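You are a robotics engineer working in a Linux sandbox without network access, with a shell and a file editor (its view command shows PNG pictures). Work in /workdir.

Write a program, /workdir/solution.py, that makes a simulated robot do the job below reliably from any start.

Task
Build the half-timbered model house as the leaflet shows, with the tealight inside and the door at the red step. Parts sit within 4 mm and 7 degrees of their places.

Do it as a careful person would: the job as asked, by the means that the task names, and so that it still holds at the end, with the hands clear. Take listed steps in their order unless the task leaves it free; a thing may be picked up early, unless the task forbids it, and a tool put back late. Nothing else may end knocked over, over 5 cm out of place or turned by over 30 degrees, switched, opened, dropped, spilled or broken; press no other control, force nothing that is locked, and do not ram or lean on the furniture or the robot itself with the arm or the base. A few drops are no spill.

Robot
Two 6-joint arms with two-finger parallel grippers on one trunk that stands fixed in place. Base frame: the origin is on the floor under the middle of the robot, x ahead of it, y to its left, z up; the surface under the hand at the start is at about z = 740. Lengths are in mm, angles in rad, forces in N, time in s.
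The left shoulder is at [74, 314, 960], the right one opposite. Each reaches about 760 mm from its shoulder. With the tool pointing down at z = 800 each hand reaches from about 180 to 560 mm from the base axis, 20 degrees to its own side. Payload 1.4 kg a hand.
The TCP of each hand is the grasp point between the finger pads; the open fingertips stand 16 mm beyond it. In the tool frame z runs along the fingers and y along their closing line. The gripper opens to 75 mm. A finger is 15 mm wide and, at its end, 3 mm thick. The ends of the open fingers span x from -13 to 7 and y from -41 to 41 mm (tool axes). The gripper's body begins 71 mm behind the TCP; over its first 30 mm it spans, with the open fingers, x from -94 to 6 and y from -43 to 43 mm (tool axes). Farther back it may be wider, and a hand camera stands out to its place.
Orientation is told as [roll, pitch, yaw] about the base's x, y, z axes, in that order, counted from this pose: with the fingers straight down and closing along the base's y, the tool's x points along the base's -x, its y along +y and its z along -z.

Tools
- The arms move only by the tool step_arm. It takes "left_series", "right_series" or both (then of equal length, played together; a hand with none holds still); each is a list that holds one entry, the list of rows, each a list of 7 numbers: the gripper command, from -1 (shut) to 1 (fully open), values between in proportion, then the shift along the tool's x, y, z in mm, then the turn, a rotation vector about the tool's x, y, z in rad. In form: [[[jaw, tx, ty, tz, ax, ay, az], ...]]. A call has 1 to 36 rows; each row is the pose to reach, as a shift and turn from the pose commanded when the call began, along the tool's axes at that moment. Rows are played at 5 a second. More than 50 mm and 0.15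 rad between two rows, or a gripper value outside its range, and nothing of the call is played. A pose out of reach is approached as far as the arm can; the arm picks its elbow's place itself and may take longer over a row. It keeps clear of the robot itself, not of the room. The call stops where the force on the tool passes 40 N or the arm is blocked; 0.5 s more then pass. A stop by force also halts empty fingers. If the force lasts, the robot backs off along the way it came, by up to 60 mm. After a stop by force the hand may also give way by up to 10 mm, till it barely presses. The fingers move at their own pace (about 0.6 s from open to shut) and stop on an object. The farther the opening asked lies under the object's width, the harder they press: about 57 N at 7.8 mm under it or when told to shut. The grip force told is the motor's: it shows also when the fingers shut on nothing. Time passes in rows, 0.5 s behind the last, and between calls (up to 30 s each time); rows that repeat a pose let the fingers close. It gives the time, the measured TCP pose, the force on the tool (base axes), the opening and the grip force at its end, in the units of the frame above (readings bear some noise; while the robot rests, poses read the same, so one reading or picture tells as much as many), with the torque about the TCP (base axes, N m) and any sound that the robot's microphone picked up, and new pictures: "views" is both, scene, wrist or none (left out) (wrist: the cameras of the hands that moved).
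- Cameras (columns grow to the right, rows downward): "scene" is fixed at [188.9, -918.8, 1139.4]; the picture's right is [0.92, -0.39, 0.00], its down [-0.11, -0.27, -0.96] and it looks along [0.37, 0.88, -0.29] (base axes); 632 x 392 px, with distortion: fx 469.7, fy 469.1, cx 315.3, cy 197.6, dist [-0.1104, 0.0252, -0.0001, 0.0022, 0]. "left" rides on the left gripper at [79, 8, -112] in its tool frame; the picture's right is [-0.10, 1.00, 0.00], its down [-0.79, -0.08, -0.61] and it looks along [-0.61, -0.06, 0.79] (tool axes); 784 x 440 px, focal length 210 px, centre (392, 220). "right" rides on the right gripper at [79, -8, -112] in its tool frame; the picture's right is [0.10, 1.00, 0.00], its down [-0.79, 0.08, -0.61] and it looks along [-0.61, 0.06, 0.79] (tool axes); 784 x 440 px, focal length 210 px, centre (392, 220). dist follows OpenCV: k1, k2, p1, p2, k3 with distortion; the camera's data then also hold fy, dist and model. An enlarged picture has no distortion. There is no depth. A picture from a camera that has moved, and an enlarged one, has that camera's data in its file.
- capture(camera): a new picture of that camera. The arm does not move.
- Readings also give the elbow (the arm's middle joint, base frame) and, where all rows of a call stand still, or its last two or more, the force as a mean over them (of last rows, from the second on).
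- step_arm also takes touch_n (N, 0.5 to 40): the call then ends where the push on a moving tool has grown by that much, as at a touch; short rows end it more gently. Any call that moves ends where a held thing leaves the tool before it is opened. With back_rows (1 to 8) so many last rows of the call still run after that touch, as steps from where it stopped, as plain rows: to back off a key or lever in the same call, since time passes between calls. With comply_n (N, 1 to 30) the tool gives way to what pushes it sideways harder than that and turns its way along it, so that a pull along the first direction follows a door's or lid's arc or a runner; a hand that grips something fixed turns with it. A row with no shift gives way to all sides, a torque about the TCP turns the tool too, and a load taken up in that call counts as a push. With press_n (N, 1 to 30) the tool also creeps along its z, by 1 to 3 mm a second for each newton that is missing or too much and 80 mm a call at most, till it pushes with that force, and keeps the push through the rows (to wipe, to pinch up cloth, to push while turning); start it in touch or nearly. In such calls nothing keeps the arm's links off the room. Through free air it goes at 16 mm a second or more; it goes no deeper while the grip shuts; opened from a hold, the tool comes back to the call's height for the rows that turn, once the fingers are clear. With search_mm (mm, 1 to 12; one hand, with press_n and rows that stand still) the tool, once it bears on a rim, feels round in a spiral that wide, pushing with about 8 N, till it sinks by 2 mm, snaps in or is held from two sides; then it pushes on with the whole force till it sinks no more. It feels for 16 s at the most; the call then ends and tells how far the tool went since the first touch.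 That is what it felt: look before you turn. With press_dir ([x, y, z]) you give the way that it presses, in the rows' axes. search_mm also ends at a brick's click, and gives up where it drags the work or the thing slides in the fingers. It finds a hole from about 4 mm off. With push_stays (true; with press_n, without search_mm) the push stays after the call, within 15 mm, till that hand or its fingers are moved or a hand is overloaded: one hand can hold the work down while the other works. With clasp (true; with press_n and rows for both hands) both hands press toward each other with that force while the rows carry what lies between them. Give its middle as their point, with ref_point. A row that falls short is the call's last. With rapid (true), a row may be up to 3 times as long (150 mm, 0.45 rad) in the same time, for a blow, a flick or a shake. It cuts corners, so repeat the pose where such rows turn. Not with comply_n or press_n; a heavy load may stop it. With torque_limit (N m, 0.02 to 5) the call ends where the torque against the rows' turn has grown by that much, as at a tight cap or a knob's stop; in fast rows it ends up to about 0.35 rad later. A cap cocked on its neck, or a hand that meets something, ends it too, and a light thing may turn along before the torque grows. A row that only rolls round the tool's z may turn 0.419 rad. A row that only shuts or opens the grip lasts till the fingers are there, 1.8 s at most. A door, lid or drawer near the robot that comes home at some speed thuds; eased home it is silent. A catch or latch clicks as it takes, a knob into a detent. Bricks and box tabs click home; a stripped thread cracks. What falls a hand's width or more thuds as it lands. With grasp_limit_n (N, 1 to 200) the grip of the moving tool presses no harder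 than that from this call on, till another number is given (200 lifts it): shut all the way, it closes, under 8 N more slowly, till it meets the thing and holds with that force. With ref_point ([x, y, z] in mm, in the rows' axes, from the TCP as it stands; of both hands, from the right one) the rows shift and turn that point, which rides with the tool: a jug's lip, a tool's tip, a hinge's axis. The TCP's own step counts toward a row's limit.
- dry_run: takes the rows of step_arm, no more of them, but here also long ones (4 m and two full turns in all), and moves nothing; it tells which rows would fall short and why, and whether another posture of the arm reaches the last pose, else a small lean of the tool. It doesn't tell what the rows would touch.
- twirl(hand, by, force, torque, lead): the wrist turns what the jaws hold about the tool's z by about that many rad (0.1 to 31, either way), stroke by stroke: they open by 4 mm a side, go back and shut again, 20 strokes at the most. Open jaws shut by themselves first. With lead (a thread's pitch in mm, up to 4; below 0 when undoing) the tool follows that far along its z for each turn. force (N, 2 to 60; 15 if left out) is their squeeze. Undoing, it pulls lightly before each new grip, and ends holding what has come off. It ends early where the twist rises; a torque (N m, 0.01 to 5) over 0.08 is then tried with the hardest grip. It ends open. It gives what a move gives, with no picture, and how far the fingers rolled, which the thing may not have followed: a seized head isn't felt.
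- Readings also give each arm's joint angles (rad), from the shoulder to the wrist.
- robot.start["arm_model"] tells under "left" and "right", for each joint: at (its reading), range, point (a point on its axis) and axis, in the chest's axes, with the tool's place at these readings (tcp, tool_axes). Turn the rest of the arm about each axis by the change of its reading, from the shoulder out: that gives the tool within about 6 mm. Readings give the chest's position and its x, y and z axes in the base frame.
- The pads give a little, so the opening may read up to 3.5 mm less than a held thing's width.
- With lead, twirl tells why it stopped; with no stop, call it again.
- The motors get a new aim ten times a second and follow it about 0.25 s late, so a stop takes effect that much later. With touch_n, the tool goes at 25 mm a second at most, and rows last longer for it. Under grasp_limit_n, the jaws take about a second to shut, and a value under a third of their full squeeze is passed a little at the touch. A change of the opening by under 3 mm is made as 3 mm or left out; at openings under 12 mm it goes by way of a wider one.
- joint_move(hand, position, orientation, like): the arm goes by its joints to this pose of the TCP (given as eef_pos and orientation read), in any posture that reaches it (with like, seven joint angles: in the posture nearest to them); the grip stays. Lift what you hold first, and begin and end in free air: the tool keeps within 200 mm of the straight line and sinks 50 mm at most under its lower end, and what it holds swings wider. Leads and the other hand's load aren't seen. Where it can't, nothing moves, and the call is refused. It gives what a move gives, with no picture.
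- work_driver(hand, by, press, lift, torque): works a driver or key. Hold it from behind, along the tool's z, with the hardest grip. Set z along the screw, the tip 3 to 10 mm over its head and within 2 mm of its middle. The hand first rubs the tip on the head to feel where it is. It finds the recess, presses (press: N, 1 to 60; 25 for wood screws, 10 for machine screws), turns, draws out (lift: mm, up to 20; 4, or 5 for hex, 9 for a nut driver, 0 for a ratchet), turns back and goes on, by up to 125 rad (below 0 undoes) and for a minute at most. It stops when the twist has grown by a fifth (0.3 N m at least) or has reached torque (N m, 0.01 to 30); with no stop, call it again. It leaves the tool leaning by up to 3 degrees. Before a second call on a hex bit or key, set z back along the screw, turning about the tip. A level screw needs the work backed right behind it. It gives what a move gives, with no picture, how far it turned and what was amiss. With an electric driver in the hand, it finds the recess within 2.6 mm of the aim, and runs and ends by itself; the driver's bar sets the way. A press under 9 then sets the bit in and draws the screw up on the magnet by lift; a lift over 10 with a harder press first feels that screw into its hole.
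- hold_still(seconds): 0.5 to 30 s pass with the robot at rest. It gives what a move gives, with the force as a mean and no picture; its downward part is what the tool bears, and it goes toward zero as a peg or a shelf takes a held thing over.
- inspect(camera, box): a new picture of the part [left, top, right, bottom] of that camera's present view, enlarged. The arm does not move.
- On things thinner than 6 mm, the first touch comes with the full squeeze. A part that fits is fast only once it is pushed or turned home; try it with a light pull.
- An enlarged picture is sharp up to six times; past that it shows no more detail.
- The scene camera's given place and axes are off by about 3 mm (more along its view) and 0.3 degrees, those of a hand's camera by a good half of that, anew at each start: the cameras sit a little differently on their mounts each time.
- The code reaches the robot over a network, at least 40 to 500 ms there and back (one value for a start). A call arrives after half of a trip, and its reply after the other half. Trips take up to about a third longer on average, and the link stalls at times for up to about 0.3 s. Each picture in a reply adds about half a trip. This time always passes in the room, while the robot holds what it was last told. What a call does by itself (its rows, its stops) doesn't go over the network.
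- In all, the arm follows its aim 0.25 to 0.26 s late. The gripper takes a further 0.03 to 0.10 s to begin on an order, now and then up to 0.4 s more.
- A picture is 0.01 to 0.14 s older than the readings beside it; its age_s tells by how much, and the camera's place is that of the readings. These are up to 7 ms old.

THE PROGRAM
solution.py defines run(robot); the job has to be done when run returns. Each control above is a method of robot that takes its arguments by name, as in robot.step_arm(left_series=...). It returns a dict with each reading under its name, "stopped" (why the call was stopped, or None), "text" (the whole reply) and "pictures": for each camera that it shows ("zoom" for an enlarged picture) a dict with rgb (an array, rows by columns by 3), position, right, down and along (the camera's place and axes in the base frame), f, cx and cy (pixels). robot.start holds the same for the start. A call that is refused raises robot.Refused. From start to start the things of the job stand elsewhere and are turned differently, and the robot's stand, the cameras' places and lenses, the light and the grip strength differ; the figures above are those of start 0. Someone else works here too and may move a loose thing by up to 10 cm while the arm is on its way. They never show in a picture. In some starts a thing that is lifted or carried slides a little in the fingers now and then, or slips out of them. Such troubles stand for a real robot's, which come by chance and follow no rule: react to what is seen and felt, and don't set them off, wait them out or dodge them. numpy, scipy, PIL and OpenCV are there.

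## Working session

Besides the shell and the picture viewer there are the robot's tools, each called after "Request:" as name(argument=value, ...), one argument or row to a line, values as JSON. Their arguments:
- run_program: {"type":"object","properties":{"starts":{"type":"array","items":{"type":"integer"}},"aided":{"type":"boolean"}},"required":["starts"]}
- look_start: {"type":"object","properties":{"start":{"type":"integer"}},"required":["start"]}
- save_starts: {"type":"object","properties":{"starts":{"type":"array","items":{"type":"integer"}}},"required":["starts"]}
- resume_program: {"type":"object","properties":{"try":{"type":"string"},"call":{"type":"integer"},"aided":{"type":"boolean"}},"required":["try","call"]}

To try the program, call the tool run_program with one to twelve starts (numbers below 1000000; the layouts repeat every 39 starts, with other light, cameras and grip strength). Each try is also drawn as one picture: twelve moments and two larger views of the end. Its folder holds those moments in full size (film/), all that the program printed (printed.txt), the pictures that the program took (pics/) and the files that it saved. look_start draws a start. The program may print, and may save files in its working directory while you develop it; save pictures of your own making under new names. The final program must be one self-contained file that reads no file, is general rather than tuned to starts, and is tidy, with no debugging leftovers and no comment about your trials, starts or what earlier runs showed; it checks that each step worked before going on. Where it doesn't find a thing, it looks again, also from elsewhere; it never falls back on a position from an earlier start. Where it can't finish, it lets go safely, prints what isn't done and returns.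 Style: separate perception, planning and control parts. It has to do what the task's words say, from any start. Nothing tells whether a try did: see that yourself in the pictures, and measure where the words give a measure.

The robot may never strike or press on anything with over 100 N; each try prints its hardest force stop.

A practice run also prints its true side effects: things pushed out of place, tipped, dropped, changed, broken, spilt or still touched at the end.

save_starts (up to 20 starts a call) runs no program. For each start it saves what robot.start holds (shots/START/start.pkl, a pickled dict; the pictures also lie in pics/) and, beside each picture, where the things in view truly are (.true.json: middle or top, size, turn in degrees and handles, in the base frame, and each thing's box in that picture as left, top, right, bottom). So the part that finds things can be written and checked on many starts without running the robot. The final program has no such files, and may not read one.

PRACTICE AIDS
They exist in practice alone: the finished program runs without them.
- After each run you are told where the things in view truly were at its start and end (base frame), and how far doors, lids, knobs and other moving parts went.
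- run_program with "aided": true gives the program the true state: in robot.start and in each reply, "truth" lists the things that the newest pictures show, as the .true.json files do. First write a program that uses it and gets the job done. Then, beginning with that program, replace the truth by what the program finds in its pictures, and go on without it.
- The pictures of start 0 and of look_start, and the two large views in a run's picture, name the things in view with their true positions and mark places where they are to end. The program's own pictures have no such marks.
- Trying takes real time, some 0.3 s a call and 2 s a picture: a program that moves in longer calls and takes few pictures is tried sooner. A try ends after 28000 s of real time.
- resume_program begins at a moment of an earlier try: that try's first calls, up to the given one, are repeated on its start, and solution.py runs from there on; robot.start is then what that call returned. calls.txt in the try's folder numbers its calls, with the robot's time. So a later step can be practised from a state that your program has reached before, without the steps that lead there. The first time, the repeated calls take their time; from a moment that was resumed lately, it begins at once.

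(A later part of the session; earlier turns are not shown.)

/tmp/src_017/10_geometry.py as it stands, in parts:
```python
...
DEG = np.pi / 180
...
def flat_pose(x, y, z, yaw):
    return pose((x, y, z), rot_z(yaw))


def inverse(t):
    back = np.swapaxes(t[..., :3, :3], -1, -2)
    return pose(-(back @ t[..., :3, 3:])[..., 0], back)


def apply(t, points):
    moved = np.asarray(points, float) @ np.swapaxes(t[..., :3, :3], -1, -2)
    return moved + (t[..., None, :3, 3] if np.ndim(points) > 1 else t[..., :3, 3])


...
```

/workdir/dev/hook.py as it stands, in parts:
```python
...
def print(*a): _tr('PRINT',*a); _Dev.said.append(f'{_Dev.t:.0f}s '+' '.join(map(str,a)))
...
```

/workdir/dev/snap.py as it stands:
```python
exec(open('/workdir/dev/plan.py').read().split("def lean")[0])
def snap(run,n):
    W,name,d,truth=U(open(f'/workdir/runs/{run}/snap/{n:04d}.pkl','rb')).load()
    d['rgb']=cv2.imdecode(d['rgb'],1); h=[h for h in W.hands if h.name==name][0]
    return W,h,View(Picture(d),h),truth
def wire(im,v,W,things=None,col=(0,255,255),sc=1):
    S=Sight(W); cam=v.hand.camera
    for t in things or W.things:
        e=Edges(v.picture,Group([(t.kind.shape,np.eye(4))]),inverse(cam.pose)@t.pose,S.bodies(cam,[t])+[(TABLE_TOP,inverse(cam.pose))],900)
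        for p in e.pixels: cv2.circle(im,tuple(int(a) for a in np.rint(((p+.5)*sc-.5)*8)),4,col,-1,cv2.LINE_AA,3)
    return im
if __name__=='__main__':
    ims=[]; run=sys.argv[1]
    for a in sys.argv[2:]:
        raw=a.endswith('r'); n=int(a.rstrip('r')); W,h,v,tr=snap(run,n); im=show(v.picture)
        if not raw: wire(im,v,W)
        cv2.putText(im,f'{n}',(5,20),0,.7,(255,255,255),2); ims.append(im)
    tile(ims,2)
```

```bash
cd /workdir && cat dev/hook.py dev/seg.sh dev/sum.py dev/state.py dev/multi.py; python3 dev/sum.py 017
```

```text
# ---------------- development only: logging ----------------
import pickle as _pickle, time as _time, traceback as _tb, os as _os, builtins as _bi
class _P(_pickle.Pickler):
    def persistent_id(s,o): return o.name if isinstance(o,Kind) else '#'+o.__name__ if isinstance(o,type) and o.__module__==Kind.__module__ else None
class _Dev: t=0.0; n=0; pics=0; calls=[]; builder=None; out=None; snap=True; truth=None; said=[]
def _tr(*a):
    _Dev.out.write(f'{_Dev.t:6.1f} c{_Dev.n:<4d}'+' '.join(str(x) for x in a)+'\n'); _Dev.out.flush()
def print(*a): _tr('PRINT',*a); _Dev.said.append(f'{_Dev.t:.0f}s '+' '.join(map(str,a)))
def _v(x,d=1): return '['+' '.join(f'{a:.{d}f}' for a in x)+']'
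def _tw(T): t=pose_twist(T); return _v(t[:3])+_v(t[3:]/DEG)
def _f(p): return '(%.0f,%.0f,%.0f y%.0f)'%(*p[:3,3],yaw_of(p)/DEG)
class _Proxy:
    def __init__(s,r): s._r=r; s.start=r.start; s.Refused=r.Refused
    def __getattr__(s,name):
        def call(**k):
            try: r=getattr(s._r,name)(**k)
            except s.Refused as e: _tr('REFUSED',name,e); raise
            _Dev.n+=1; _Dev.t=r.get('time_s',_Dev.t)
            if r.get('truth'): _Dev.truth=r['truth']
            if r.get('stopped'): _tr('STOPPED',r['stopped'])
            snd=[l for l in r.get('text','').split('\n') if 'sound' in l.lower() or 'heard' in l.lower()]
            if snd: _tr('SOUND',snd)
            if name=='inspect': _Dev.last=r['pictures']['zoom']
            _Dev.calls.append(dict(n=_Dev.n,name=name,args=k,reply={a:b for a,b in r.items() if a!='pictures'}))
            return r
        return call
def _wrap(cls,name,before=None,after=None):
    f=getattr(cls,name)
    def g(*a,**k):
        if before: before(*a,**k)
        r=f(*a,**k)
        if after: after(r,*a,**k)
        return r
    setattr(cls,name,g)
def _snap(v,c,box):
    _Dev.pics+=1
    if _Dev.snap:
        _os.makedirs('snap',exist_ok=True); d=dict(_Dev.last); d['rgb']=cv2.imencode('.png',d['rgb'],[cv2.IMWRITE_PNG_COMPRESSION,1])[1]
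        with open(f'snap/{_Dev.n:04d}.pkl','wb') as f: _P(f).dump((c.world,c.hand.name,d,_Dev.truth))
    _tr('  view',c.hand.name,f'zoom {v.picture.f/210:.1f}')
_wrap(Camera,'view',after=_snap)
_wrap(Arm,'send',after=lambda r,a,*x,**k:_Dev.calls[-1].update(side=a.hand.name,command=joints_for(a.command,a.hand.side),read=a.hand.read_joints,true=a.hand.joints,sag=a.support))
def _fit(fit,s,v,t,cov=None):
    if _Dev.job.planner.ground is not None:
        _tr(f'    fit {t.kind.name} q{fit.quality:.2f} n{fit.count}',_tw(inverse(t.pose)@v.hand.camera.pose@fit.place),'' if cov is None else 'wide')
_wrap(Sight,'fit',after=_fit)
_wrap(Arm,'settle',after=lambda r,a,tool,point=(0,0,0),*x,**k:_tr('  settle miss',_v(apply(a.hand.pose,point)-apply(tool,point)),_v(rot_log(a.hand.pose[:3,:3]@tool[:3,:3].T)/DEG),'sag',_v(a.support)))
def _pressed(r,a,tools,force,point=(0,0,0)):
    rep=_Dev.calls[-1]['reply']; _Dev.calls[-1]['press']=force
    if not _Dev.job.crew.held(a.hand): _tr('  push',_v(force[-1]),'miss',_v(apply(a.hand.pose,point)-apply(tools[-1],point)),_v(rot_log(a.hand.pose[:3,:3]@tools[-1][:3,:3].T)/DEG,0),'F',rep[a.hand.name+'_force'])
_wrap(Arm,'press',after=_pressed)
_wrap(Insertion,'lower',after=lambda r,i,h,f=0:_tr('  press',len(h),f'to {h[-1]:.1f} f{f}',_tw(i.offset),'aim',_v(i.aside[:2]),_v(i.trim[:2]),'w',i.arm.hand.opening))
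_wrap(Arm,'set_jaw',after=lambda r,a,o,**k:_tr('  jaw',f'{o:.0f} ->',a.hand.opening,'grip',_Dev.calls[-1]['reply'].get(a.hand.name+'_grasp_force')))
_wrap(Arm,'glide',after=lambda r,a,*t,**k:_tr('  glide miss',_v(a.hand.pose[:3,3]-t[-1][:3,3]),'w',a.hand.opening))
_wrap(Arm,'travel',after=lambda r,a,c,*x,**k:_tr('  travel',a.hand.name,len(c),_v(a.hand.pose[:3,3],0),'w',a.hand.opening))
_wrap(Room,'route',after=lambda r,*a:r[1]>0 and _tr('  ROUTE DIP %.0f'%r[1]))
_wrap(Job,'__init__',after=lambda r,b,robot:setattr(_Dev,'job',b))
def _dump(name):
    j=_Dev.job; g=j.planner.ground; o,g.outlooks=g.outlooks,None
    with open(name,'wb') as f: _P(f).dump((j.world,g))
    g.outlooks=o
def _surveyed(r,b):
    _tr('SURVEY',*[t.kind.name[:6]+_f(t.pose) for t in b.world.things if t.support is None]); _dump('world.pkl')
_wrap(Lookout,'survey',after=_surveyed)
_wrap(Lookout,'search',before=lambda l,t,*a:_tr('SEARCH',t.kind.name,_f(t.pose)),after=lambda r,l,t,*a:_tr('FOUND',t.kind.name,_f(t.pose),'up',_v(t.pose[2,:3])))
def _sh(b,s): _Dev.meant=s.thing.pose@s.path[-1]; _tr('SHOVE',s.thing.kind.name,s.hand.name,_f(s.thing.pose),'->',_f(_Dev.meant),f'lean {np.arccos(-s.tools[0][2,2])/DEG:.0f}','top' if s.on_top else '')
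_wrap(Builder,'shove',before=_sh,after=lambda r,b,s:_tr('SHOVED',_f(s.thing.pose),'off',_v((s.thing.pose-_Dev.meant)[:2,3],0),'%.0f'%(yaw_of(inverse(_Dev.meant)@s.thing.pose)/DEG)))
_wrap(Builder,'take',before=lambda b,t,k:_tr('TAKE',t.kind.name,k.hand.name,_f(t.pose),f'cost {k.cost:.1f} lean {np.arccos(-(t.pose@k.station)[2,2])/DEG:.0f} slack {gap(k.grip,k.station)[1]/DEG:.0f}','grip',_v(apply(k.grip,(0,0,PAD))),f'cpu {_time.process_time():.0f}'))
_wrap(Builder,'set_down',before=lambda b,t,s:_tr('SET',t.kind.name,_f(s.goal.pose),f'cost {s.cost:.1f} lean {np.arccos(-(s.goal.pose@inverse(t.place))[2,2])/DEG:.0f}','' if s.goal.final else 'REST'),after=lambda r,b,t,s:_tr('DONE',t.kind.name,_tw(inverse(s.goal.pose)@t.pose)))
_wrap(Lookout,'sight_work',after=lambda r,b,h,t,g,*a:_tr('  work',_tw(inverse(b.world.seat_pose(t.kind,g))@t.pose),'seat',_v((inverse(g.pose)@b.world.seat_pose(t.kind,g))[:2,3]),'sd',_v(np.sqrt(np.diag(b.world.doubt(t,g.support)))*[1,1,1,57,57,57],2)))
def _state(j,*a):
    """the state before each move, for resume_program"""
    _os.makedirs('state',exist_ok=True); g=j.planner.ground; g.outlooks=None
    arms={h.name:{k:v for k,v in vars(a).items() if k not in('robot','world','hand')} for h,a in j.crew.arms.items()}
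    cams={h.name:(c.mount,c.full.f,c.full.centre,c.full.size) for h,c in j.crew.cameras.items()}
    with open(f'state/{_Dev.n:04d}.pkl','wb') as f: _P(f).dump((j.world,None if _Dev.ground_saved else g,j.planner.waiting,arms,cams))
    _Dev.ground_saved=True
_Dev.ground_saved=False
_wrap(Job,'attempt',before=_state)
_run=run
def run(robot):
    _Dev.out=open('trace.txt','w')
    try: _run(_Proxy(robot))
    except Exception: _tr(_tb.format_exc()); _Dev.said.append(_tb.format_exc()[-400:])
    finally:
        _pickle.dump(_Dev.calls,open('calls.pkl','wb'))
        _tr('END'); _bi.print(f'built {sum(t.built for t in _Dev.job.world.things)} t {_Dev.t:.0f} pics {_Dev.pics} cpu {_time.process_time():.0f}',' | '.join(_Dev.said).replace('Setback: the ','')[-330:])
#!/bin/bash
# dev/seg.sh RUN_start from to [pattern to drop]
awk -v a=$2 -v b=$3 '{n=substr($2,2)+0; if(n>=a&&n<=b)print}' /workdir/runs/$1/trace.txt | grep -v -E "${4:-view|fit }" | cut -c8-150 | sed -E 's/ +/ /g;s/-0\.0/0.0/g'
"""dev/sum.py RUN [starts]: one line per try; part+hand+dabs, > = rest, ! = setback"""
import sys,glob,re
short={'tealight':'tl','corner':'cp','wall':'wp','plaster':'pp','brick':'bp','window':'wi','door':'do','timber':'FR','gable':'GA','ridge':'RI','roof':'RO','chimney':'CH','plinth':'pl'}
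for f in sorted(glob.glob(f'/workdir/runs/{sys.argv[1]}_start*/trace.txt'),key=lambda f:int(re.search(r'start(\d+)',f)[1])):
    s=re.search(r'start(\d+)',f)[1]
    if len(sys.argv)>2 and s not in sys.argv[2:]: continue
    out=[]; cur=None; hand=''; last=''
    for l in open(f):
        w=l.split(); 
        if len(w)<3: continue
        if w[2]=='TAKE': hand='L' if ' left ' in l else 'R'
        if w[2]=='SET': out.append([short[w[3]]+hand+('>' if 'REST' in l else ''),0]); cur=out[-1]
        if w[2]=='press' and w[3]=='13': cur[1]+=1
        if w[2]=='SHOVE':
            p=[tuple(map(float,m)) for m in re.findall(r'\((-?\d+),(-?\d+),',l)]; want=complex(*p[1])-complex(*p[0]); p0=complex(*p[0]); out.append(['s'+short[w[3]]+('T' if 'top' in l else ''),0])
        if w[2]=='SHOVED':
            p=complex(*map(float,re.search(r'\((-?\d+),(-?\d+),',l).groups())); out[-1][0]+='%.0f%%'%(100*((p-p0)/want).real)
        if w[2]=='STOPPED': out.append(['(stop %s)'%('force' if 'force' in l else 'blocked' if 'blocked' in l else l[-60:]),0])
        if w[2]=='PRINT':
            t=l.split('PRINT ')[1].replace('Setback: ','').replace('the ','').strip()[:42]
            if t!=last: out.append([f'!{w[1]} {t}',0])
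            last=t
        elif w[2] in('SET','TAKE'): last=''
    print(s+':',' '.join(a+(str(n) if n>1 else '') for a,n in out)[:1100]); print()
exec(open('/workdir/dev/snap.py').read().split("if __name__")[0])
def state(d,n=None):
    """planner as it was before the step at call n (None: the last)"""
    fs=sorted(glob.glob(f'/workdir/{d}/state/*.pkl')); f=fs[-1] if n is None else f'/workdir/{d}/state/{n:04d}.pkl'
    W,_,waiting,arms,cams=U(open(f,'rb')).load(); G=U(open(f'/workdir/{d}/world.pkl','rb')).load()[1]
    PL=Planner(W); PL.ground=G; PL.waiting=waiting; return W,PL
def fp(p): return '(%.0f,%.0f,%.0f y%.0f)'%(*p[:3,3],yaw_of(p)/DEG)
def why(PL,t,goals):
    for tk in PL.takings(t):
        ok=np.flatnonzero(np.isfinite(tk.costs)); good=[k for k in ok[:80] if np.isfinite(tk.check(k).cost)]
        print(t.kind.name,fp(t.pose),tk.room.hand.name,'rough',len(ok),'approach',sum(np.isfinite(x.approach.cost) for x in tk.checked.values()),'good',[(int(k),round(tk.costs[k],1)) for k in good][:8])
        for g in goals:
            S=Settings(tk.room,t.kind,g); ok=np.argwhere(np.isfinite(S.costs))[:80]; good=[(int(k),round(S.costs[u,k],1)) for u,k in ok if np.isfinite(S.check(u,k).cost)]
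            print('   set',fp(g.pose),'rough',len(ok),'entry',sum(np.isfinite(x.entry.cost) for x in S.checked.values()),good[:8])
def goals_of(W,kind): return [Goal(W.things[0],pl,kind.depth,True) for st in LEAFLET for k,pl in st if k is kind]
exec(open('/workdir/dev/snap.py').read().split("if __name__")[0])
ims=[]
for a in sys.argv[1:]:
    run,a=a.split(':'); run=run.replace('/','_start')
    for x in a.split(','):
        raw=x.endswith('r'); n=int(x.rstrip('r')); W,h,v,tr=snap(run,n); im=show(v.picture)
        if not raw: wire(im,v,W)
        cv2.putText(im,f'{run[-2:]}:{n}',(5,20),0,.7,(255,255,255),2); ims.append(im)
tile(ims,2)
16: spl94% spl89% tlR cpL2 cpL2 cpL2 cpL3 wpL2 wpL ppL3 ppL2 bpL9 !c337 brick panel stands 9.9 mm and 4 degrees of bpR2 bpL2 !c402 brick panel stands 5.4 mm and 5 degrees of bpR wiL4 doL2 FRR2 GAR GAR2 RIR !c599 ridge beam stands 2.3 mm and 7 degrees off RIR2 ROR sROT12% sROT59% sRO73% sRO75% sRO-126% sROT4% sRO79% sRO77% sROT5% sROT46% !c812 Not built in: roof half, chimney.

17: spl99% spl75% spl87% spl91% spl99% tlL2 cpL cpL2 cpL cpL wpL wpL3 ppL2 ppL3 bpL bpL3 wiL2 doL2 FRR GAR sGA104% GAR RIL12 !c585 ridge beam doesn't go into its place. !c585 there is no way to set ridge beam down. !c586 Not built in: ridge beam, roof half, roof 

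18: RIL> spl59% spl75% spl80% tlL cpL cpL3 cpL cpL3 wpL2 wpL2 ppL2 ppL2 bpL2 bpL2 wiL2 doL2 FRR2 GAL GAR RIL ROR !c557 roof half stands 5.6 mm and 0 degrees off. ROR2 sROT !c585 roof half isn't where it was. sRO19% sROT27% sROT40% ROL2 CHR2 !c687 The house is built.

19: spl65% spl59% spl6% spl73% spl48% spl40% tlL3 cpL2 cpL3 cpL3 cpL2 wpL wpL ppL ppL2 bpL3 !c376 brick panel stands 4.0 mm and 1 degrees of bpR2 bpL2 wiL doL FRR GAR2 GAR RIL ROL ROR !c639 roof half stands 5.6 mm and 2 degrees off. ROR CHR2 !c688 The house is built.

22: spl87% spl72% tlL3 cpL2 cpL2 cpL cpL> cpL3 wpL2 wpL3 ppL ppL2 bpL !c328 there is no way to build brick panel in. !c329 Not built in: brick panel, window panel, d

26: FRR> RIL> spl74% spl81% spl91% spl90% !c107 there is no way to build tealight in. !c109 Not built in: tealight, corner post, corne

28: RIR> spl76% spl94% spl82% spl85% tlL2 cpL cpL cpL2 cpL5 wpL3 wpL ppL2 ppL bpL2 bpL2 wiL2 doL2 !c458 timber frame isn't where it was. FRR GAR7 GAR RIR4 ROR> ROR sROT61% ROL CHR !c672 The house is built.

31: spl78% spl77% spl53% !c65 there is no way to build tealight in. !c66 Not built in: tealight, corner post, corne

35: spl81% tlL2 cpL cpL2 cpL (stop g left the tool; the commanded pose is now the measured one
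) !c118 left arm stopped: stopped in row 6 (left h cpL12 !c180 corner post doesn't go into its place. cpL> cpL !c216 corner post stands elsewhere now. !c218 corner post isn't where it was. cpL12 !c271 corner post doesn't go into its place. cpL wpL2 wpL2 ppL2 ppL bpL3 !c431 brick panel stands 3.3 mm and 3 degrees of bpR bpL3 wiL2 doL3 FRR GAR2 GAR2 RIR3 ROR sROT54% ROL sCH93% !c740 there is no way to build chimney in. !c741 Not built in: chimney.

36: spl63% spl87% tlR cpL cpL2 cpL4 cpL2 wpL wpL2 ppL2 ppL bpL9 !c327 brick panel stands 7.5 mm and 2 degrees of bpR5 bpL8 !c446 brick panel stands 8.3 mm and 3 degrees of bpL7 !c503 brick panel stands 11.3 mm and 3 degrees o bpL7 !c540 brick panel doesn't show in hand. bpL> !c542 brick panel doesn't show in hand. bpL> !c547 brick panel doesn't show in hand. bpL> !c554 brick panel doesn't show in hand. bpL> !c561 brick panel doesn't show in hand. bpL> !c568 brick panel doesn't show in hand. bpL> !c575 brick panel doesn't show in hand. bpL> !c582 brick panel doesn't show in hand. bpL>2 !c591 brick panel doesn't show in hand. !c592 Not built in: brick panel, window panel, d

37: RIR> spl85% spl58% tlL cpL cpL cpL cpL wpL wpL2 ppL2 ppL2 bpL2 bpL3 wiL2 doL2 FRR3 GAR GAR RIR12 !c531 ridge beam doesn't go into its place. RIR3 ROR sROT4% sROT8% sROT93% ROL> ROL !c662 roof half stands 4.2 mm and 3 degrees off. ROL CHR12 !c733 chimney doesn't go into its place. CHR12 !c774 chimney doesn't go into its place. CHR> CHR !c803 The house is built.

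38: spl81% spl78% spl86% tlL12 !c127 tealight doesn't go into its place. tlL> tlR3 cpL3 cpL cpL2 cpL12 !c287 corner post doesn't go into its place. cpL wpL wpL ppL ppL2 bpL2 bpL !c469 brick panel stands 3.7 mm and 3 degrees of bpL3 wiL2 doL4 FRL GAR2 GAR> GAL3 RIL12 !c714 ridge beam doesn't go into its place. RIL12 !c755 ridge beam doesn't go into its place. RIL> !c764 ridge beam isn't where it was. !c775 ridge beam isn't where it was. !c779 ridge beam isn't where it was. !c786 ridge beam isn't where it was. !c812 ridge beam isn't where it was. !c838 ridge beam isn't where it was. !c842 ridge beam isn't where it was. !c845 Not built in: ridge beam, roof half, roof 
```

```bash
cd /workdir && dev/seg.sh 017_start16 285 340; echo; dev/seg.sh 017_start16 375 403
```

```text
c286 glide miss [-1.0 -1.3 3.2] w 30.0
c288 settle miss [-0.1 0.7 -0.5] [0.0 0.1 0.1] sag [0.1 -0.1 0.3]
c289 jaw 0 -> 5.2 grip 57.7
c290 glide miss [0.3 -0.2 -2.1] w 4.8
c290 SET brick panel (256,-59,764 y-96) cost 0.1 lean 20 
c291 travel left 4 [260 -56 957] w 4.8
c293 work [-4.4 2.6 125.3][-0.2 1.1 0.3] seat [0.0 0.0] sd [0.81 0.15 0.34 0.10 0.54 0.12]
c294 settle miss [-0.6 -0.4 -0.4] [0.0 -0.3 -0.1] sag [0.1 -0.1 0.3]
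c295 settle miss [3.3 -19.0 18.7] [-4.6 -0.9 -0.5] sag [-0.1 0.0 0.1]
c297 work [19.1 5.1 102.0][1.5 -4.5 -0.5] seat [0.0 0.0] sd [1.15 1.21 0.87 0.20 0.39 0.23]
c298 press 13 to 73.0 f0 [23.9 6.3 100.8][1.8 -6.0 -0.5] aim [0.0 0.0] [0.0 0.0] w 4.8
c300 work [23.0 6.8 99.7][1.9 -5.8 -0.4] seat [0.0 0.0] sd [1.28 1.38 0.99 0.22 0.38 0.27]
c301 press 13 to 73.0 f0 [24.3 6.6 100.1][2.2 -6.3 -0.3] aim [0.0 0.0] [-2.5 -2.5] w 4.8
c303 work [23.4 7.0 99.0][2.3 -5.6 -0.2] seat [0.0 0.0] sd [1.33 1.46 1.06 0.23 0.37 0.30]
c304 press 13 to 73.0 f0 [23.9 6.7 99.5][2.3 -6.1 -0.3] aim [-0.3 0.2] [-2.5 -2.5] w 4.8
c306 work [23.7 7.1 98.8][2.4 -6.1 -0.3] seat [0.0 0.0] sd [1.40 1.54 1.11 0.24 0.37 0.33]
c307 press 13 to 73.0 f0 [24.6 7.4 99.5][2.3 -6.2 -0.1] aim [0.1 0.3] [-2.5 -2.5] w 4.8
c309 work [24.1 7.5 98.8][2.3 -5.9 0.0] seat [0.0 0.0] sd [1.44 1.57 1.13 0.24 0.37 0.35]
c310 press 13 to 73.0 f0 [24.8 8.0 99.3][2.4 -5.9 -0.5] aim [0.8 0.6] [-2.5 -2.5] w 4.8
c312 work [24.4 8.7 98.6][2.4 -5.8 -0.4] seat [0.0 0.0] sd [1.48 1.62 1.15 0.25 0.39 0.37]
c313 press 13 to 73.0 f0 [8.5 0.3 80.6][0.7 -1.9 0.5] aim [0.9 -1.1] [-2.5 -2.5] w 4.8
c315 work [8.4 0.5 80.1][0.7 -2.2 0.5] seat [0.0 0.0] sd [1.53 1.64 1.14 0.25 0.40 0.39]
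c316 press 13 to 73.0 f0 [-1.3 -2.0 79.4][0.1 -0.7 0.4] aim [-1.0 1.1] [-2.5 -2.5] w 4.8
c318 work [-1.6 -3.0 77.3][0.4 -0.3 -0.2] seat [0.0 0.0] sd [0.47 0.13 0.31 0.08 0.28 0.10]
c319 press 13 to 73.0 f0 [-0.6 -1.4 78.2][0.1 -0.6 -0.2] aim [-0.7 -0.3] [-2.2 -0.8] w 4.8
c321 work [-0.7 -1.6 77.1][0.2 -0.6 -0.3] seat [0.0 0.0] sd [0.45 0.13 0.30 0.07 0.28 0.10]
c322 press 13 to 73.0 f0 [-5.6 -0.9 72.5][0.0 0.3 0.7] aim [-1.6 0.7] [-2.3 -0.3] w 4.8
c323 press 6 to 66.5 f0.0 [-2.4 -0.1 67.7][0.1 -0.5 0.4] aim [-1.6 0.7] [-2.3 -0.3] w 4.8
c324 press 6 to 51.7 f0.0 [-4.5 -1.6 51.5][-0.3 -0.1 0.4] aim [-1.6 0.7] [-2.3 -0.3] w 4.8
c325 press 6 to 35.5 f0.0 [-2.6 -0.2 40.0][0.1 -0.4 0.3] aim [-1.6 0.7] [-2.3 -0.3] w 4.8
c326 press 6 to 24.0 f0.0 [-2.4 -1.0 27.3][0.2 -0.4 0.2] aim [-1.6 0.7] [-2.3 -0.3] w 4.8
c327 press 6 to 11.3 f0.0 [-3.5 -1.9 13.3][0.1 -0.3 0.3] aim [-1.6 0.7] [-2.3 -0.3] w 4.8
c328 press 6 to -1.5 f0.0 [-2.4 -0.4 2.8][0.1 -0.6 0.4] aim [-1.6 0.7] [-2.3 -0.3] w 4.8
c329 press 6 to -1.5 f0.0 [-2.7 -0.1 2.8][0.0 -0.4 0.6] aim [-1.6 0.7] [-2.3 -0.3] w 4.8
c330 press 6 to -1.5 f1.5 [-3.1 -1.2 2.5][-0.1 -0.2 0.4] aim [-1.6 0.7] [-2.3 -0.3] w 4.8
c331 press 6 to -1.5 f3.0 [-3.6 -0.6 2.4][0.0 -0.3 0.5] aim [-1.6 0.7] [-2.3 -0.3] w 4.8
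c332 press 6 to -1.5 f1.5 [-3.6 -1.0 2.7][-0.1 -0.2 0.6] aim [-1.6 0.7] [-2.3 -0.3] w 4.8
c334 jaw 24 -> 24.0 grip 0.1
c335 glide miss [-0.7 -0.2 -0.8] w 24.0
c337 PRINT Setback: the brick panel stands 9.9 mm and 4 degrees off.
c337 TAKE brick panel right (258,-55,770 y-95) cost 0.6 lean 16 slack 0 grip [0.0 0.0 62.0] cpu 78
c338 travel left 3 [387 312 1041] w 74.8
c339 travel right 3 [259 -54 884] w 44.8

c377 settle miss [-2.2 0.5 -1.7] [0.1 0.4 0.0] sag [0.2 0.0 0.2]
c378 jaw 0 -> 5.2 grip 56.7
c379 glide miss [-0.7 0.2 -4.8] w 5.2
c379 SET brick panel (256,-61,764 y-96) cost 0.1 lean 20 
c380 travel left 3 [258 -57 954] w 5.2
c382 work [-3.9 1.5 121.0][0.5 1.1 0.2] seat [0.0 0.0] sd [0.65 0.20 0.30 0.12 0.40 0.13]
c383 settle miss [-0.1 0.5 -0.4] [0.0 -0.3 0.0] sag [0.2 -0.1 0.2]
c384 settle miss [0.1 0.2 0.1] [-0.2 -0.3 0.0] sag [0.2 -0.1 0.2]
c386 work [0.1 0.1 82.9][0.4 0.1 -0.2] seat [0.0 0.0] sd [0.43 0.15 0.29 0.09 0.26 0.10]
c387 press 13 to 73.0 f0 [2.8 2.5 78.0][0.7 -0.6 0.0] aim [0.0 0.0] [0.0 0.0] w 5.2
c389 work [2.7 2.2 77.2][0.8 -0.6 0.0] seat [0.0 0.0] sd [0.42 0.14 0.30 0.08 0.26 0.10]
c390 press 13 to 73.0 f0 [-1.5 0.4 73.8][0.5 -0.1 0.1] aim [0.0 0.0] [-1.1 -0.9] w 5.2
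c391 press 6 to 67.8 f0.0 [-0.2 -0.2 68.3][0.3 -0.5 -0.2] aim [0.0 0.0] [-1.1 -0.9] w 5.2
c392 press 6 to 52.3 f0.0 [-1.2 -0.5 53.0][0.2 -0.4 0.0] aim [0.0 0.0] [-1.1 -0.9] w 5.2
c393 press 6 to 37.0 f0.0 [-0.7 -0.9 38.8][0.3 -0.6 0.0] aim [0.0 0.0] [-1.1 -0.9] w 5.2
c394 press 6 to 22.8 f0.0 [-0.5 -0.5 24.9][0.4 -0.6 -0.1] aim [0.0 0.0] [-1.1 -0.9] w 5.2
c395 press 6 to 8.9 f0.0 [-0.2 -0.6 11.6][0.2 -0.5 -0.1] aim [0.0 0.0] [-1.1 -0.9] w 5.2
c396 press 6 to -1.5 f0.0 [0.4 -0.2 1.1][0.2 -0.4 -0.1] aim [0.0 0.0] [-1.1 -0.9] w 5.2
c397 press 6 to -1.5 f1.5 [-1.3 -0.3 0.8][0.3 -0.2 0.1] aim [0.0 0.0] [-1.1 -0.9] w 5.2
c399 jaw 24 -> 24.0 grip 0.0
c400 glide miss [0.4 0.5 -0.8] w 24.0
c402 PRINT Setback: the brick panel stands 5.4 mm and 5 degrees off.
c402 TAKE brick panel right (258,-58,767 y-94) cost 0.5 lean 16 slack 0 grip [0.0 0.0 62.0] cpu 91
c403 travel left 3 [387 313 1042] w 75.2
```

```bash
cd /workdir && cat dev/snap.py; sed -n 1,99p src/25_arm.py
```

```text
exec(open('/workdir/dev/plan.py').read().split("def lean")[0])
def snap(run,n):
    W,name,d,truth=U(open(f'/workdir/runs/{run}/snap/{n:04d}.pkl','rb')).load()
    d['rgb']=cv2.imdecode(d['rgb'],1); h=[h for h in W.hands if h.name==name][0]
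    return W,h,View(Picture(d),h),truth
def wire(im,v,W,things=None,col=(0,255,255),sc=1):
    S=Sight(W); cam=v.hand.camera
    for t in things or W.things:
        e=Edges(v.picture,Group([(t.kind.shape,np.eye(4))]),inverse(cam.pose)@t.pose,S.bodies(cam,[t])+[(TABLE_TOP,inverse(cam.pose))],900)
        for p in e.pixels: cv2.circle(im,tuple(int(a) for a in np.rint(((p+.5)*sc-.5)*8)),4,col,-1,cv2.LINE_AA,3)
    return im
if __name__=='__main__':
    ims=[]; run=sys.argv[1]
    for a in sys.argv[2:]:
        raw=a.endswith('r'); n=int(a.rstrip('r')); W,h,v,tr=snap(run,n); im=show(v.picture)
        if not raw: wire(im,v,W)
        cv2.putText(im,f'{n}',(5,20),0,.7,(255,255,255),2); ims.append(im)
    tile(ims,2)
# ======================================================================
# The robot: kinematics and bodies. Side is +1 for the right arm, -1 for the left
# ======================================================================

JOINT_LOW = np.array([-1.7, -0.9, 0.44, -1.52, 0.3, -2.04])
JOINT_HIGH = np.array([1.7, 1.9, 2.7, 1.52, 2.84, 2.04])
UPPER_ARM, FOREARM, ELBOW_SET, WRIST, WRIST_SKEW = 264.0, 245.0, 60.0, 73.5, 0.0058
TCP = np.array([44.0, 0.0, 166.8])
FINGERS_DOWN = np.diag([-1.0, 1.0, -1.0])
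PAD = 8.0  # from the TCP to the middle of the part of the fingers that grips
FULL_OPENING = 75.0


def arm_base(side):
    return np.array([60.0, -300.0 * side, 960.0])


def chain(q, side):
    """A point on each joint's axis, the axes, and the tool's pose."""
    turn = rot_z(side * q[..., 0])
    points, axes = [arm_base(side) + 0 * turn[..., 0]], [side * turn[..., 2]]
    point = points[0] + 20 * turn[..., 0]
    for angle, link in ((q[..., 1], (0, 0, UPPER_ARM)), (q[..., 2], (-ELBOW_SET, 0, FOREARM)),
                        (q[..., 3] + WRIST_SKEW, (0, 0, WRIST))):
        points.append(point)
        axes.append(turn[..., 1])
        turn = turn @ rot_y(angle)
        point = point + turn @ link
    axes.append(side * turn[..., 0])
    turn = turn @ rot_x(side * (q[..., 4] - np.pi / 2))
    axes.append(side * turn[..., 2])
    turn = turn @ rot_z(side * q[..., 5])
    return np.stack(points + [point, point], -2), np.stack(axes, -2), pose(point + turn @ TCP, turn)


def forward(q, side):
    return chain(q, side)[2]


def tool_jacobian(q, side):
    """Speed and spin of the TCP for each joint, in the base's axes."""
    points, axes, tool = chain(q, side)
    return np.vstack([np.cross(axes, tool[:3, 3] - points).T, axes.T])


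def joints_for(tools, side):
    """Joint angles for tool poses; a pose out of reach gets a straight elbow."""
    turn = tools[..., :3, :3]
    centre = tools[..., :3, 3] - turn @ TCP - arm_base(side)
    swing = np.arctan2(centre[..., 1], centre[..., 0])
    cos, sin = np.cos(swing)[..., None], np.sin(swing)[..., None]
    outward = cos * turn[..., 0, :] + sin * turn[..., 1, :]
    across = cos * turn[..., 1, :] - sin * turn[..., 0, :]
    pitch = np.arctan2(outward[..., 2], turn[..., 2, 2]) % (2 * np.pi)
    cos, sin = np.cos(pitch), np.sin(pitch)
    first = cos[..., None] * outward - sin[..., None] * turn[..., 2, :]
    tilt = np.arcsin(np.clip(-across[..., 2], -1, 1))
    roll = np.arctan2(-first[..., 1], first[..., 0])
    out = np.hypot(centre[..., 0], centre[..., 1]) - 20 - WRIST * sin
    up = centre[..., 2] - WRIST * cos
    lower = np.hypot(FOREARM, ELBOW_SET)
    bend_cos = (out ** 2 + up ** 2 - UPPER_ARM ** 2 - lower ** 2) / (2 * UPPER_ARM * lower)
    bend = np.arccos(np.clip(bend_cos, -1, 1))
    shoulder = np.arctan2(out, up) - np.arctan2(lower * np.sin(bend), UPPER_ARM + lower * np.cos(bend))
    elbow = bend + np.arctan2(ELBOW_SET, FOREARM)
    return np.stack([side * swing, shoulder, elbow, pitch - shoulder - elbow - WRIST_SKEW,
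                     side * tilt + np.pi / 2, side * roll], -1)


def joint_room(q):
    """How far the joints stay from the limits that they work well within (below 0: beyond)."""
    return np.minimum(q - JOINT_LOW, JOINT_HIGH - q).min(-1)


def finger_shape(sign, grow=0.0):
    sections = [(16 + grow, -7, 7, 3), (0, -17, 7.5, 6.5), (-27, -41, 9, 13), (-48, -76, 10, 21), (-62, -96, 10, 25)]
    outlines = [rectangle(x0 - grow, x1 + grow, -sign * grow, sign * (thick + grow)) for _, x0, x1, thick in sections]
    return Shape([taper(outlines[k + 1], outlines[k], sections[k + 1][0], sections[k][0], HAND)
                  for k in range(len(sections) - 1)])


FINGERS = {sign: finger_shape(sign) for sign in (-1, 1)}
FINGER_SHADES = {sign: finger_shape(sign, 1.5) for sign in (-1, 1)}
PALM = Shape([block(-96, 10, -48, 48, -92, -62, HAND), prism(circle(30, -44, 0, 8), -167, -92, HAND),
              block(-92, -68, -25, 25, -122, -92, HAND)])
CAMERA_MOUNT = Shape([block(72, 102, -23, 23, -138, -106, HAND), block(-20, 72, -15, 15, -133, -117, HAND)])
LINK_BALL = Shape([prism(circle(45, sides=8), -45, 45, HAND)])
STAND = Shape([block(-100, 166, -435, 435, 795, 850, HAND)])


def hand_bodies(opening, fingers=FINGERS):
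    """The hand's shapes with their poses in the tool's frame; the fingers come first."""
    return [(fingers[s], pose((0, s * opening / 2, 0))) for s in (-1, 1)] + [(PALM, np.eye(4)), (CAMERA_MOUNT, np.eye(4))]


def link_balls(points):
    """Centres of balls that cover the arm between its joints, from the shoulder to the wrist."""
    shares = np.r_[np.arange(0, 2, 0.2), 2, 2.5, 3]
    return np.maximum(1 - np.abs(shares[:, None] - np.arange(4)), 0) @ points[..., 1:5, :]
```

```bash
cd /workdir && python3 dev/multi.py 017/16:385r,386r,388r,389r,401r,402r
```

```text
(no output)
```

View /workdir/v/m.png

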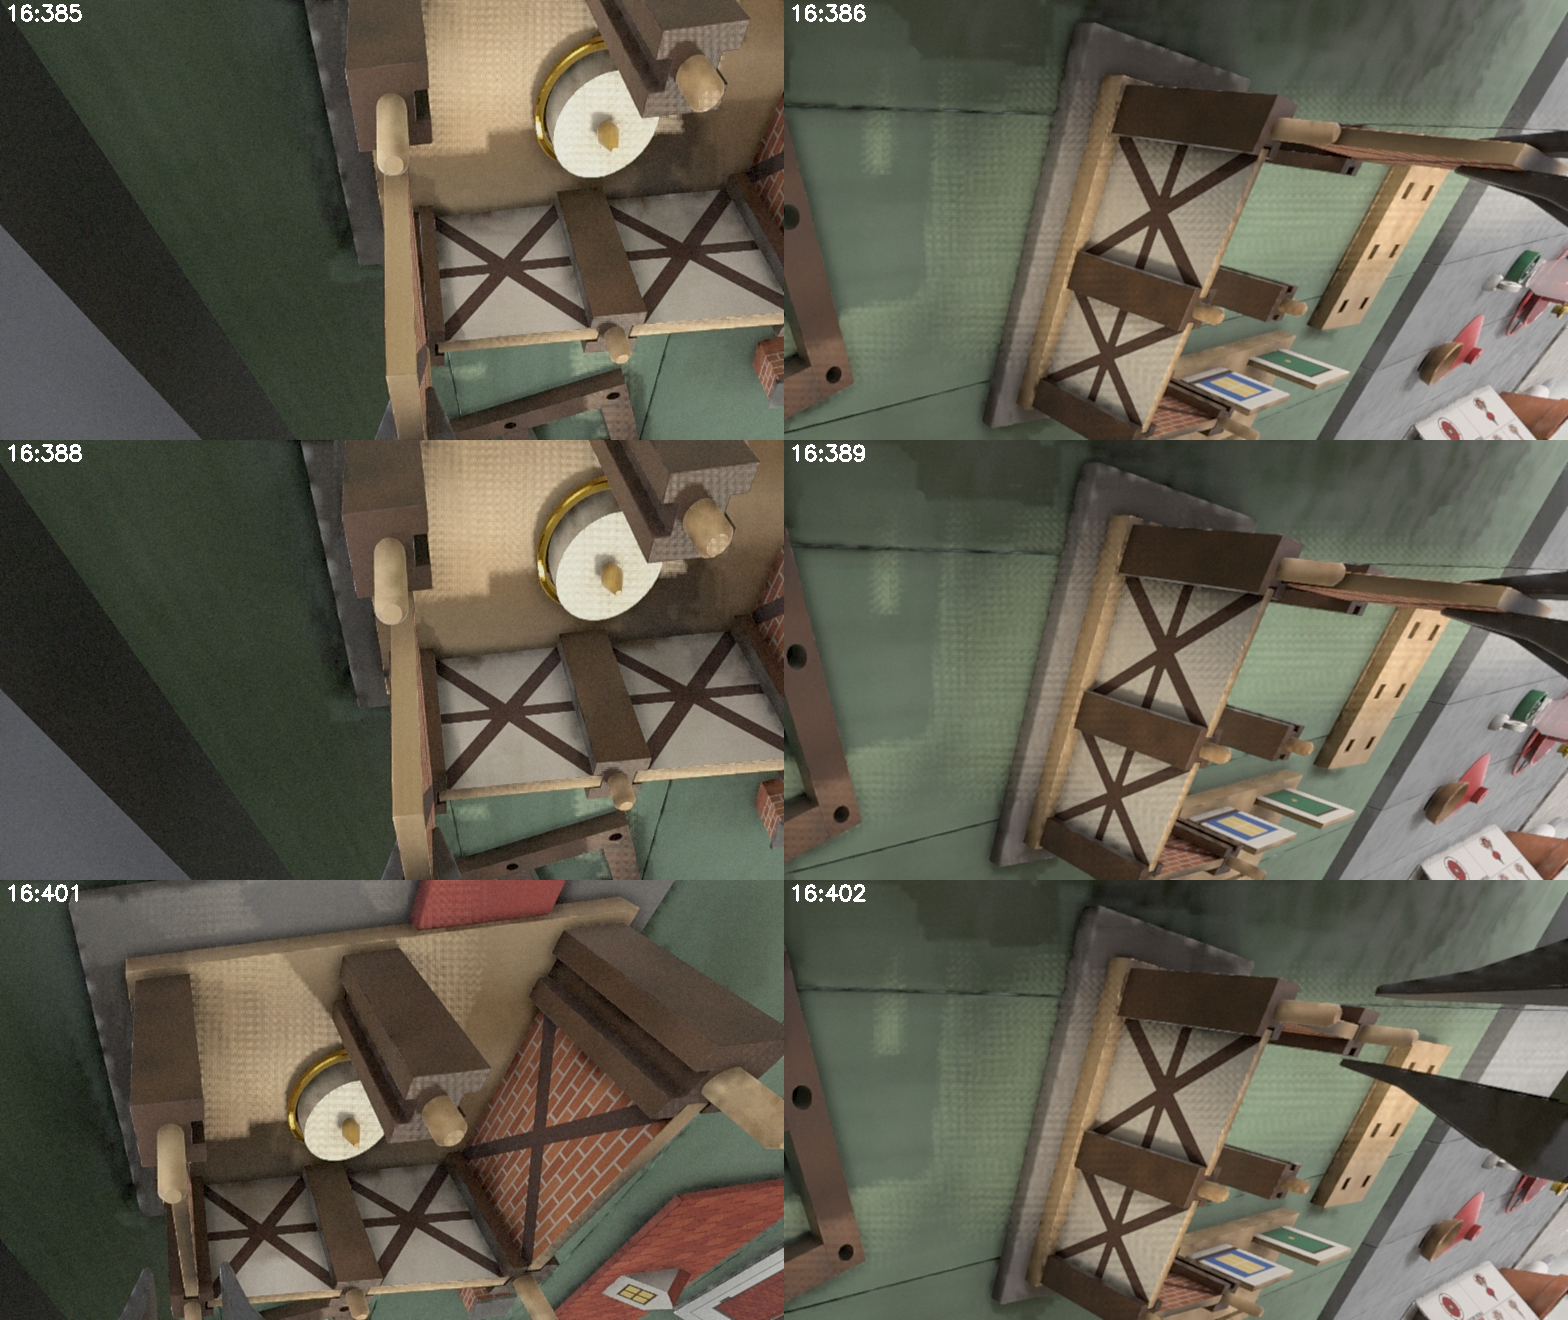

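```bash
cd /workdir && cat > dev/tru.py <<'E'
"""dev/tru.py RUN/start:call,.. [name]: truth against belief, in the plinth's frame"""
exec(open('/workdir/dev/snap.py').read().split("if __name__")[0])
import json
name=sys.argv[2] if len(sys.argv)>2 else ''
run,a=sys.argv[1].split(':'); run=run.replace('/','_start')
for n in map(int,a.split(',')):
    W,h,v,tr=snap(run,n)
    for t in tr:
        if name in str(t.get('name')): print(n,{k:x for k,x in t.items() if k not in('box',)})
E
python3 dev/tru.py 017/16:402 | cut -c1-330; dev/seg.sh 017_start16 400 402 xxx
```

```text
402 {'name': 'house plinth', 'centre': [340.0, -68.0, 754.0], 'size': [210.0, 150.0, 28.0], 'yaw': 174.0, 'tilt': 0, 'foot_top_z': [740.0, 768.0]}
402 {'name': 'electric tealight', 'centre': [341.0, -68.0, 780.0], 'size': [38.0, 38.0, 33.0], 'yaw': 38.0, 'tilt': 0, 'foot_top_z': [764.0, 797.0]}
402 {'name': 'corner post', 'centre': [419.0, -32.0, 810.0], 'size': [20.0, 20.0, 114.0], 'yaw': 174.0, 'tilt': 0, 'foot_top_z': [753.0, 867.0]}
402 {'name': 'corner post', 'centre': [410.0, -121.0, 810.0], 'size': [20.0, 20.0, 114.0], 'yaw': 84.0, 'tilt': 0, 'foot_top_z': [753.0, 867.0]}
402 {'name': 'corner post', 'centre': [261.0, -106.0, 810.0], 'size': [20.0, 20.0, 114.0], 'yaw': -6.0, 'tilt': 0, 'foot_top_z': [753.0, 867.0]}
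402 {'name': 'corner post', 'centre': [270.0, -16.0, 810.0], 'size': [20.0, 20.0, 114.0], 'yaw': -96.0, 'tilt': 0, 'foot_top_z': [753.0, 867.0]}
402 {'name': 'wall post', 'centre': [344.0, -23.0, 804.0], 'size': [20.0, 20.0, 102.0], 'yaw': -5.0, 'tilt': 0, 'foot_top_z': [753.0, 855.0]}
402 {'name': 'wall post', 'centre': [336.0, -113.0, 804.0], 'size': [20.0, 20.0, 102.0], 'yaw': 174.0, 'tilt': 0, 'foot_top_z': [753.0, 855.0]}
402 {'name': 'door panel', 'centre': [445.0, 195.0, 783.0], 'size': [62.0, 6.0, 77.0], 'yaw': -91.0, 'tilt': 0, 'foot_top_z': [744.0, 821.0]}
402 {'name': 'window panel', 'centre': [444.0, 87.0, 783.0], 'size': [62.0, 6.0, 77.0], 'yaw': -91.0, 'tilt': 0, 'foot_top_z': [744.0, 821.0]}
402 {'name': 'plaster panel', 'centre': [299.0, -109.0, 803.0], 'size': [62.0, 6.0, 77.0], 'yaw': -5.0, 'tilt': 0, 'foot_top_z': [764.0, 841.0]}
402 {'name': 'plaster panel', 'centre': [373.0, -117.0, 803.0], 'size': [62.0, 6.0, 77.0], 'yaw': -7.0, 'tilt': 0, 'foot_top_z': [764.0, 841.0]}
402 {'name': 'brick panel', 'centre': [415.0, -76.0, 803.0], 'size': [77.0, 6.0, 77.0], 'yaw': -95.0, 'tilt': 0, 'foot_top_z': [764.0, 841.0]}
402 {'name': 'brick panel', 'centre': [266.0, -60.0, 803.0], 'size': [77.0, 6.0, 77.0], 'yaw': -96.0, 'tilt': 0, 'foot_top_z': [764.0, 841.0]}
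402 {'name': 'timber frame', 'centre': [311.0, -338.0, 747.0], 'size': [170.0, 110.0, 15.0], 'yaw': 15.0, 'tilt': 0, 'foot_top_z': [740.0, 755.0]}
402 {'name': 'house gable', 'centre': [358.0, -457.0, 777.0], 'size': [20.0, 160.0, 74.0], 'yaw': -87.0, 'tilt': 0, 'foot_top_z': [740.0, 814.0]}
c400 glide miss [0.4 0.5 -0.8] w 24.0
c401 view left zoom 2.0
c401 fit plinth q0.54 n464 [0.3 -0.4 1.0][0.3 0.0 0.0] 
c401 fit plinth q0.53 n462 [0.2 -0.4 0.9][0.2 0.0 0.0] wide
c401 fit brick panel q0.66 n178 [-2.4 0.5 1.9][-0.2 -1.5 0.8] 
c401 fit brick panel q0.66 n217 [-5.2 1.0 6.8][-0.2 -9.2 0.8] wide
c402 view right zoom 2.6
c402 fit plinth q0.63 n376 [0.3 0.5 0.1][0.0 -0.2 0.0] 
c402 fit brick panel q0.82 n44 [0.6 0.7 0.1][-0.5 -2.0 1.7] 
c402 PRINT Setback: the brick panel stands 5.4 mm and 5 degrees off.
c402 TAKE brick panel right (258,-58,767 y-94) cost 0.5 lean 16 slack 0 grip [0.0 0.0 62.0] cpu 91
```

```bash
cd /workdir && cat > dev/tru.py <<'E'
"""dev/tru.py RUN/start:call,.. [name]: truth in the true plinth's frame"""
exec(open('/workdir/dev/snap.py').read().split("if __name__")[0])
name=sys.argv[1]
for arg in sys.argv[2:]:
  run,a=arg.split(':'); run=run.replace('/','_start')
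  for n in map(int,a.split(',')):
    W,h,v,tr=snap(run,n)
    P=[t for t in tr if t['name']=='house plinth']
    B=inverse(flat_pose(*P[0]['centre'][:2],740,P[0]['yaw']*DEG)) if P else inverse(W.things[0].pose)
    print(run,n,' | '.join(f"{t['name'][:6]} {np.round(apply(B,t['centre'])).astype(int).tolist()} y{(t['yaw']-(P[0]['yaw'] if P else 0))%180:.0f} t{t['tilt']}" for t in tr if any(x in t['name'] for x in name.split(',')) and np.abs(apply(B,t['centre'])[:2]).max()<130))
E
python3 dev/tru.py brick,corner 017/16:337 017/19:376 017/35:431 017/38:469 017/36:327,446,503; dev/seg.sh 017_start36 280 330
```

```text
017_start16 337 corner [-75, -45, 70] y0 t0 | corner [-75, 45, 70] y90 t0 | corner [75, 45, 70] y178 t0 | corner [75, -44, 70] y91 t0 | brick  [75, 0, 63] y91 t0
017_start19 376 corner [-76, 45, 70] y90 t0 | corner [75, -44, 70] y90 t0 | corner [-75, -45, 70] y179 t0 | corner [75, 45, 70] y1 t0 | brick  [-75, 1, 63] y91 t0
017_start35 431 corner [-75, 46, 70] y90 t0 | corner [75, 45, 70] y0 t0 | corner [-75, -45, 70] y0 t0 | corner [75, -44, 70] y91 t0 | brick  [-76, 1, 63] y90 t0
017_start38 469 corner [76, -45, 70] y91 t0 | corner [-74, -45, 70] y1 t0 | corner [74, 46, 70] y1 t0 | corner [-75, 45, 70] y90 t0 | brick  [75, 0, 63] y91 t0 | brick  [-75, 0, 63] y91 t0
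017_start36 327 corner [-76, 45, 70] y90 t0 | corner [-75, -45, 70] y0 t0 | corner [75, -45, 70] y91 t0 | corner [74, 46, 70] y0 t0 | brick  [74, 0, 63] y90 t0
017_start36 446 corner [-75, 45, 70] y92 t0 | corner [-74, -45, 70] y1 t0 | corner [75, -44, 70] y91 t0 | corner [75, 46, 70] y0 t0 | brick  [-75, 1, 63] y90 t0 | brick  [75, 0, 63] y90 t0
017_start36 503 corner [-77, 51, 72] y90 t7 | corner [-74, -45, 70] y1 t0 | corner [76, -44, 70] y88 t0 | corner [75, 53, 72] y0 t8 | brick  [-75, 1, 63] y91 t0 | brick  [75, 2, 63] y91 t0
c280 glide miss [0.0 0.4 -1.3] w 5.0
c280 SET brick panel (243,-61,765 y-91) cost 0.1 lean 20 
c281 travel left 4 [245 -55 958] w 5.0
c283 work [-5.2 -0.9 121.2][-0.2 0.2 0.6] seat [0.0 0.0] sd [0.73 0.16 0.24 0.10 0.43 0.12]
c284 settle miss [0.4 -0.1 -0.4] [0.1 -0.1 -0.1] sag [0.1 0.0 0.3]
c285 settle miss [-0.1 1.0 -0.2] [0.1 -0.2 -0.1] sag [0.1 0.0 0.3]
c287 work [-2.2 0.2 83.7][0.3 1.1 0.0] seat [0.0 0.0] sd [0.53 0.14 0.36 0.09 0.32 0.10]
c288 press 13 to 73.0 f0 [2.7 0.3 77.2][0.2 -0.8 -0.1] aim [0.0 0.0] [0.0 0.0] w 5.0
c290 work [2.5 -0.1 76.6][0.3 -0.2 -0.2] seat [0.0 0.0] sd [0.45 0.13 0.41 0.08 0.26 0.10]
c291 press 13 to 73.0 f0 [2.8 1.1 77.1][0.1 -0.9 0.0] aim [0.0 0.0] [-1.0 0.1] w 5.0
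c293 work [3.0 1.1 76.6][0.3 -0.4 0.1] seat [0.0 0.0] sd [0.51 0.13 0.35 0.08 0.32 0.10]
c294 press 13 to 73.0 f0 [0.9 0.9 76.5][0.3 -0.7 0.1] aim [-0.3 0.2] [-2.2 -0.4] w 5.0
c296 work [1.7 1.6 75.8][0.3 -1.0 0.2] seat [0.0 0.0] sd [0.46 0.13 0.33 0.07 0.30 0.09]
c297 press 13 to 73.0 f0 [0.2 1.2 76.2][0.4 -0.7 0.3] aim [0.1 0.3] [-2.5 -1.0] w 5.0
c299 work [0.2 1.5 76.0][0.3 -0.5 0.4] seat [0.0 0.0] sd [0.54 0.12 0.31 0.07 0.36 0.09]
c300 press 13 to 73.0 f0 [1.2 1.3 76.3][0.4 -0.8 -0.3] aim [0.8 0.6] [-2.5 -1.5] w 5.0
c302 work [0.4 1.4 76.1][0.6 0.1 -0.1] seat [0.0 0.0] sd [0.49 0.12 0.35 0.07 0.30 0.09]
c303 press 13 to 73.0 f0 [0.8 -2.0 76.8][0.4 -0.7 0.1] aim [0.9 -1.1] [-2.3 -1.8] w 5.0
c305 work [0.8 -2.0 76.2][0.4 -0.6 0.0] seat [0.0 0.0] sd [0.52 0.17 0.48 0.08 0.30 0.11]
c306 press 13 to 73.0 f0 [-1.2 1.8 76.2][0.5 -0.5 -0.1] aim [-1.0 1.1] [-2.3 -1.5] w 5.0
c308 work [-0.8 0.9 75.9][0.3 -0.4 -0.2] seat [0.0 0.0] sd [0.55 0.12 0.41 0.07 0.34 0.10]
c309 press 13 to 73.0 f0 [-0.3 -0.3 76.3][0.3 -0.7 -0.8] aim [-0.7 -0.3] [-2.4 -1.4] w 5.0
c311 work [0.0 0.5 75.1][0.4 -0.8 -0.7] seat [0.0 0.0] sd [0.46 0.12 0.34 0.07 0.32 0.09]
c312 press 13 to 73.0 f0 [-3.9 -1.1 73.9][0.1 0.0 0.1] aim [-1.6 0.7] [-2.5 -1.7] w 5.0
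c313 press 6 to 67.9 f0.0 [-2.2 -1.1 69.2][0.3 -0.4 0.1] aim [-1.6 0.7] [-2.5 -1.7] w 5.0
c314 press 6 to 53.2 f0.0 [-3.2 -1.1 56.1][0.4 -0.5 0.2] aim [-1.6 0.7] [-2.5 -1.7] w 5.0
c315 press 6 to 40.1 f0.0 [-2.4 -0.5 42.2][0.4 -0.5 0.2] aim [-1.6 0.7] [-2.5 -1.7] w 5.0
c316 press 6 to 26.2 f0.0 [-3.3 -0.2 28.5][0.2 -0.4 0.1] aim [-1.6 0.7] [-2.5 -1.7] w 5.0
c317 press 6 to 12.5 f0.0 [-2.4 -1.1 15.5][0.3 -0.6 0.1] aim [-1.6 0.7] [-2.5 -1.7] w 5.0
c318 press 6 to -0.5 f0.0 [-2.6 -0.8 2.8][0.2 -0.5 0.2] aim [-1.6 0.7] [-2.5 -1.7] w 5.0
c319 press 6 to -1.5 f0.0 [-2.9 -0.2 2.9][0.1 -0.3 0.2] aim [-1.6 0.7] [-2.5 -1.7] w 5.0
c320 press 6 to -1.5 f1.5 [-3.7 0.2 2.9][0.4 -0.4 0.2] aim [-1.6 0.7] [-2.5 -1.7] w 5.0
c321 press 6 to -1.5 f3.0 [-4.0 -0.4 2.4][0.2 0.0 0.2] aim [-1.6 0.7] [-2.5 -1.7] w 5.0
c322 press 6 to -1.5 f1.5 [-4.1 0.9 2.4][0.2 -0.2 0.4] aim [-1.6 0.7] [-2.5 -1.7] w 5.0
c324 jaw 24 -> 24.0 grip 0.1
c325 glide miss [0.9 -1.0 1.0] w 24.0
c327 PRINT Setback: the brick panel stands 7.5 mm and 2 degrees off.
c327 TAKE brick panel right (244,-57,770 y-93) cost 0.3 lean 19 slack 0 grip [0.0 0.0 62.0] cpu 82
c328 travel left 3 [365 325 1040] w 75.0
c329 travel right 3 [244 -60 879] w 43.4
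```

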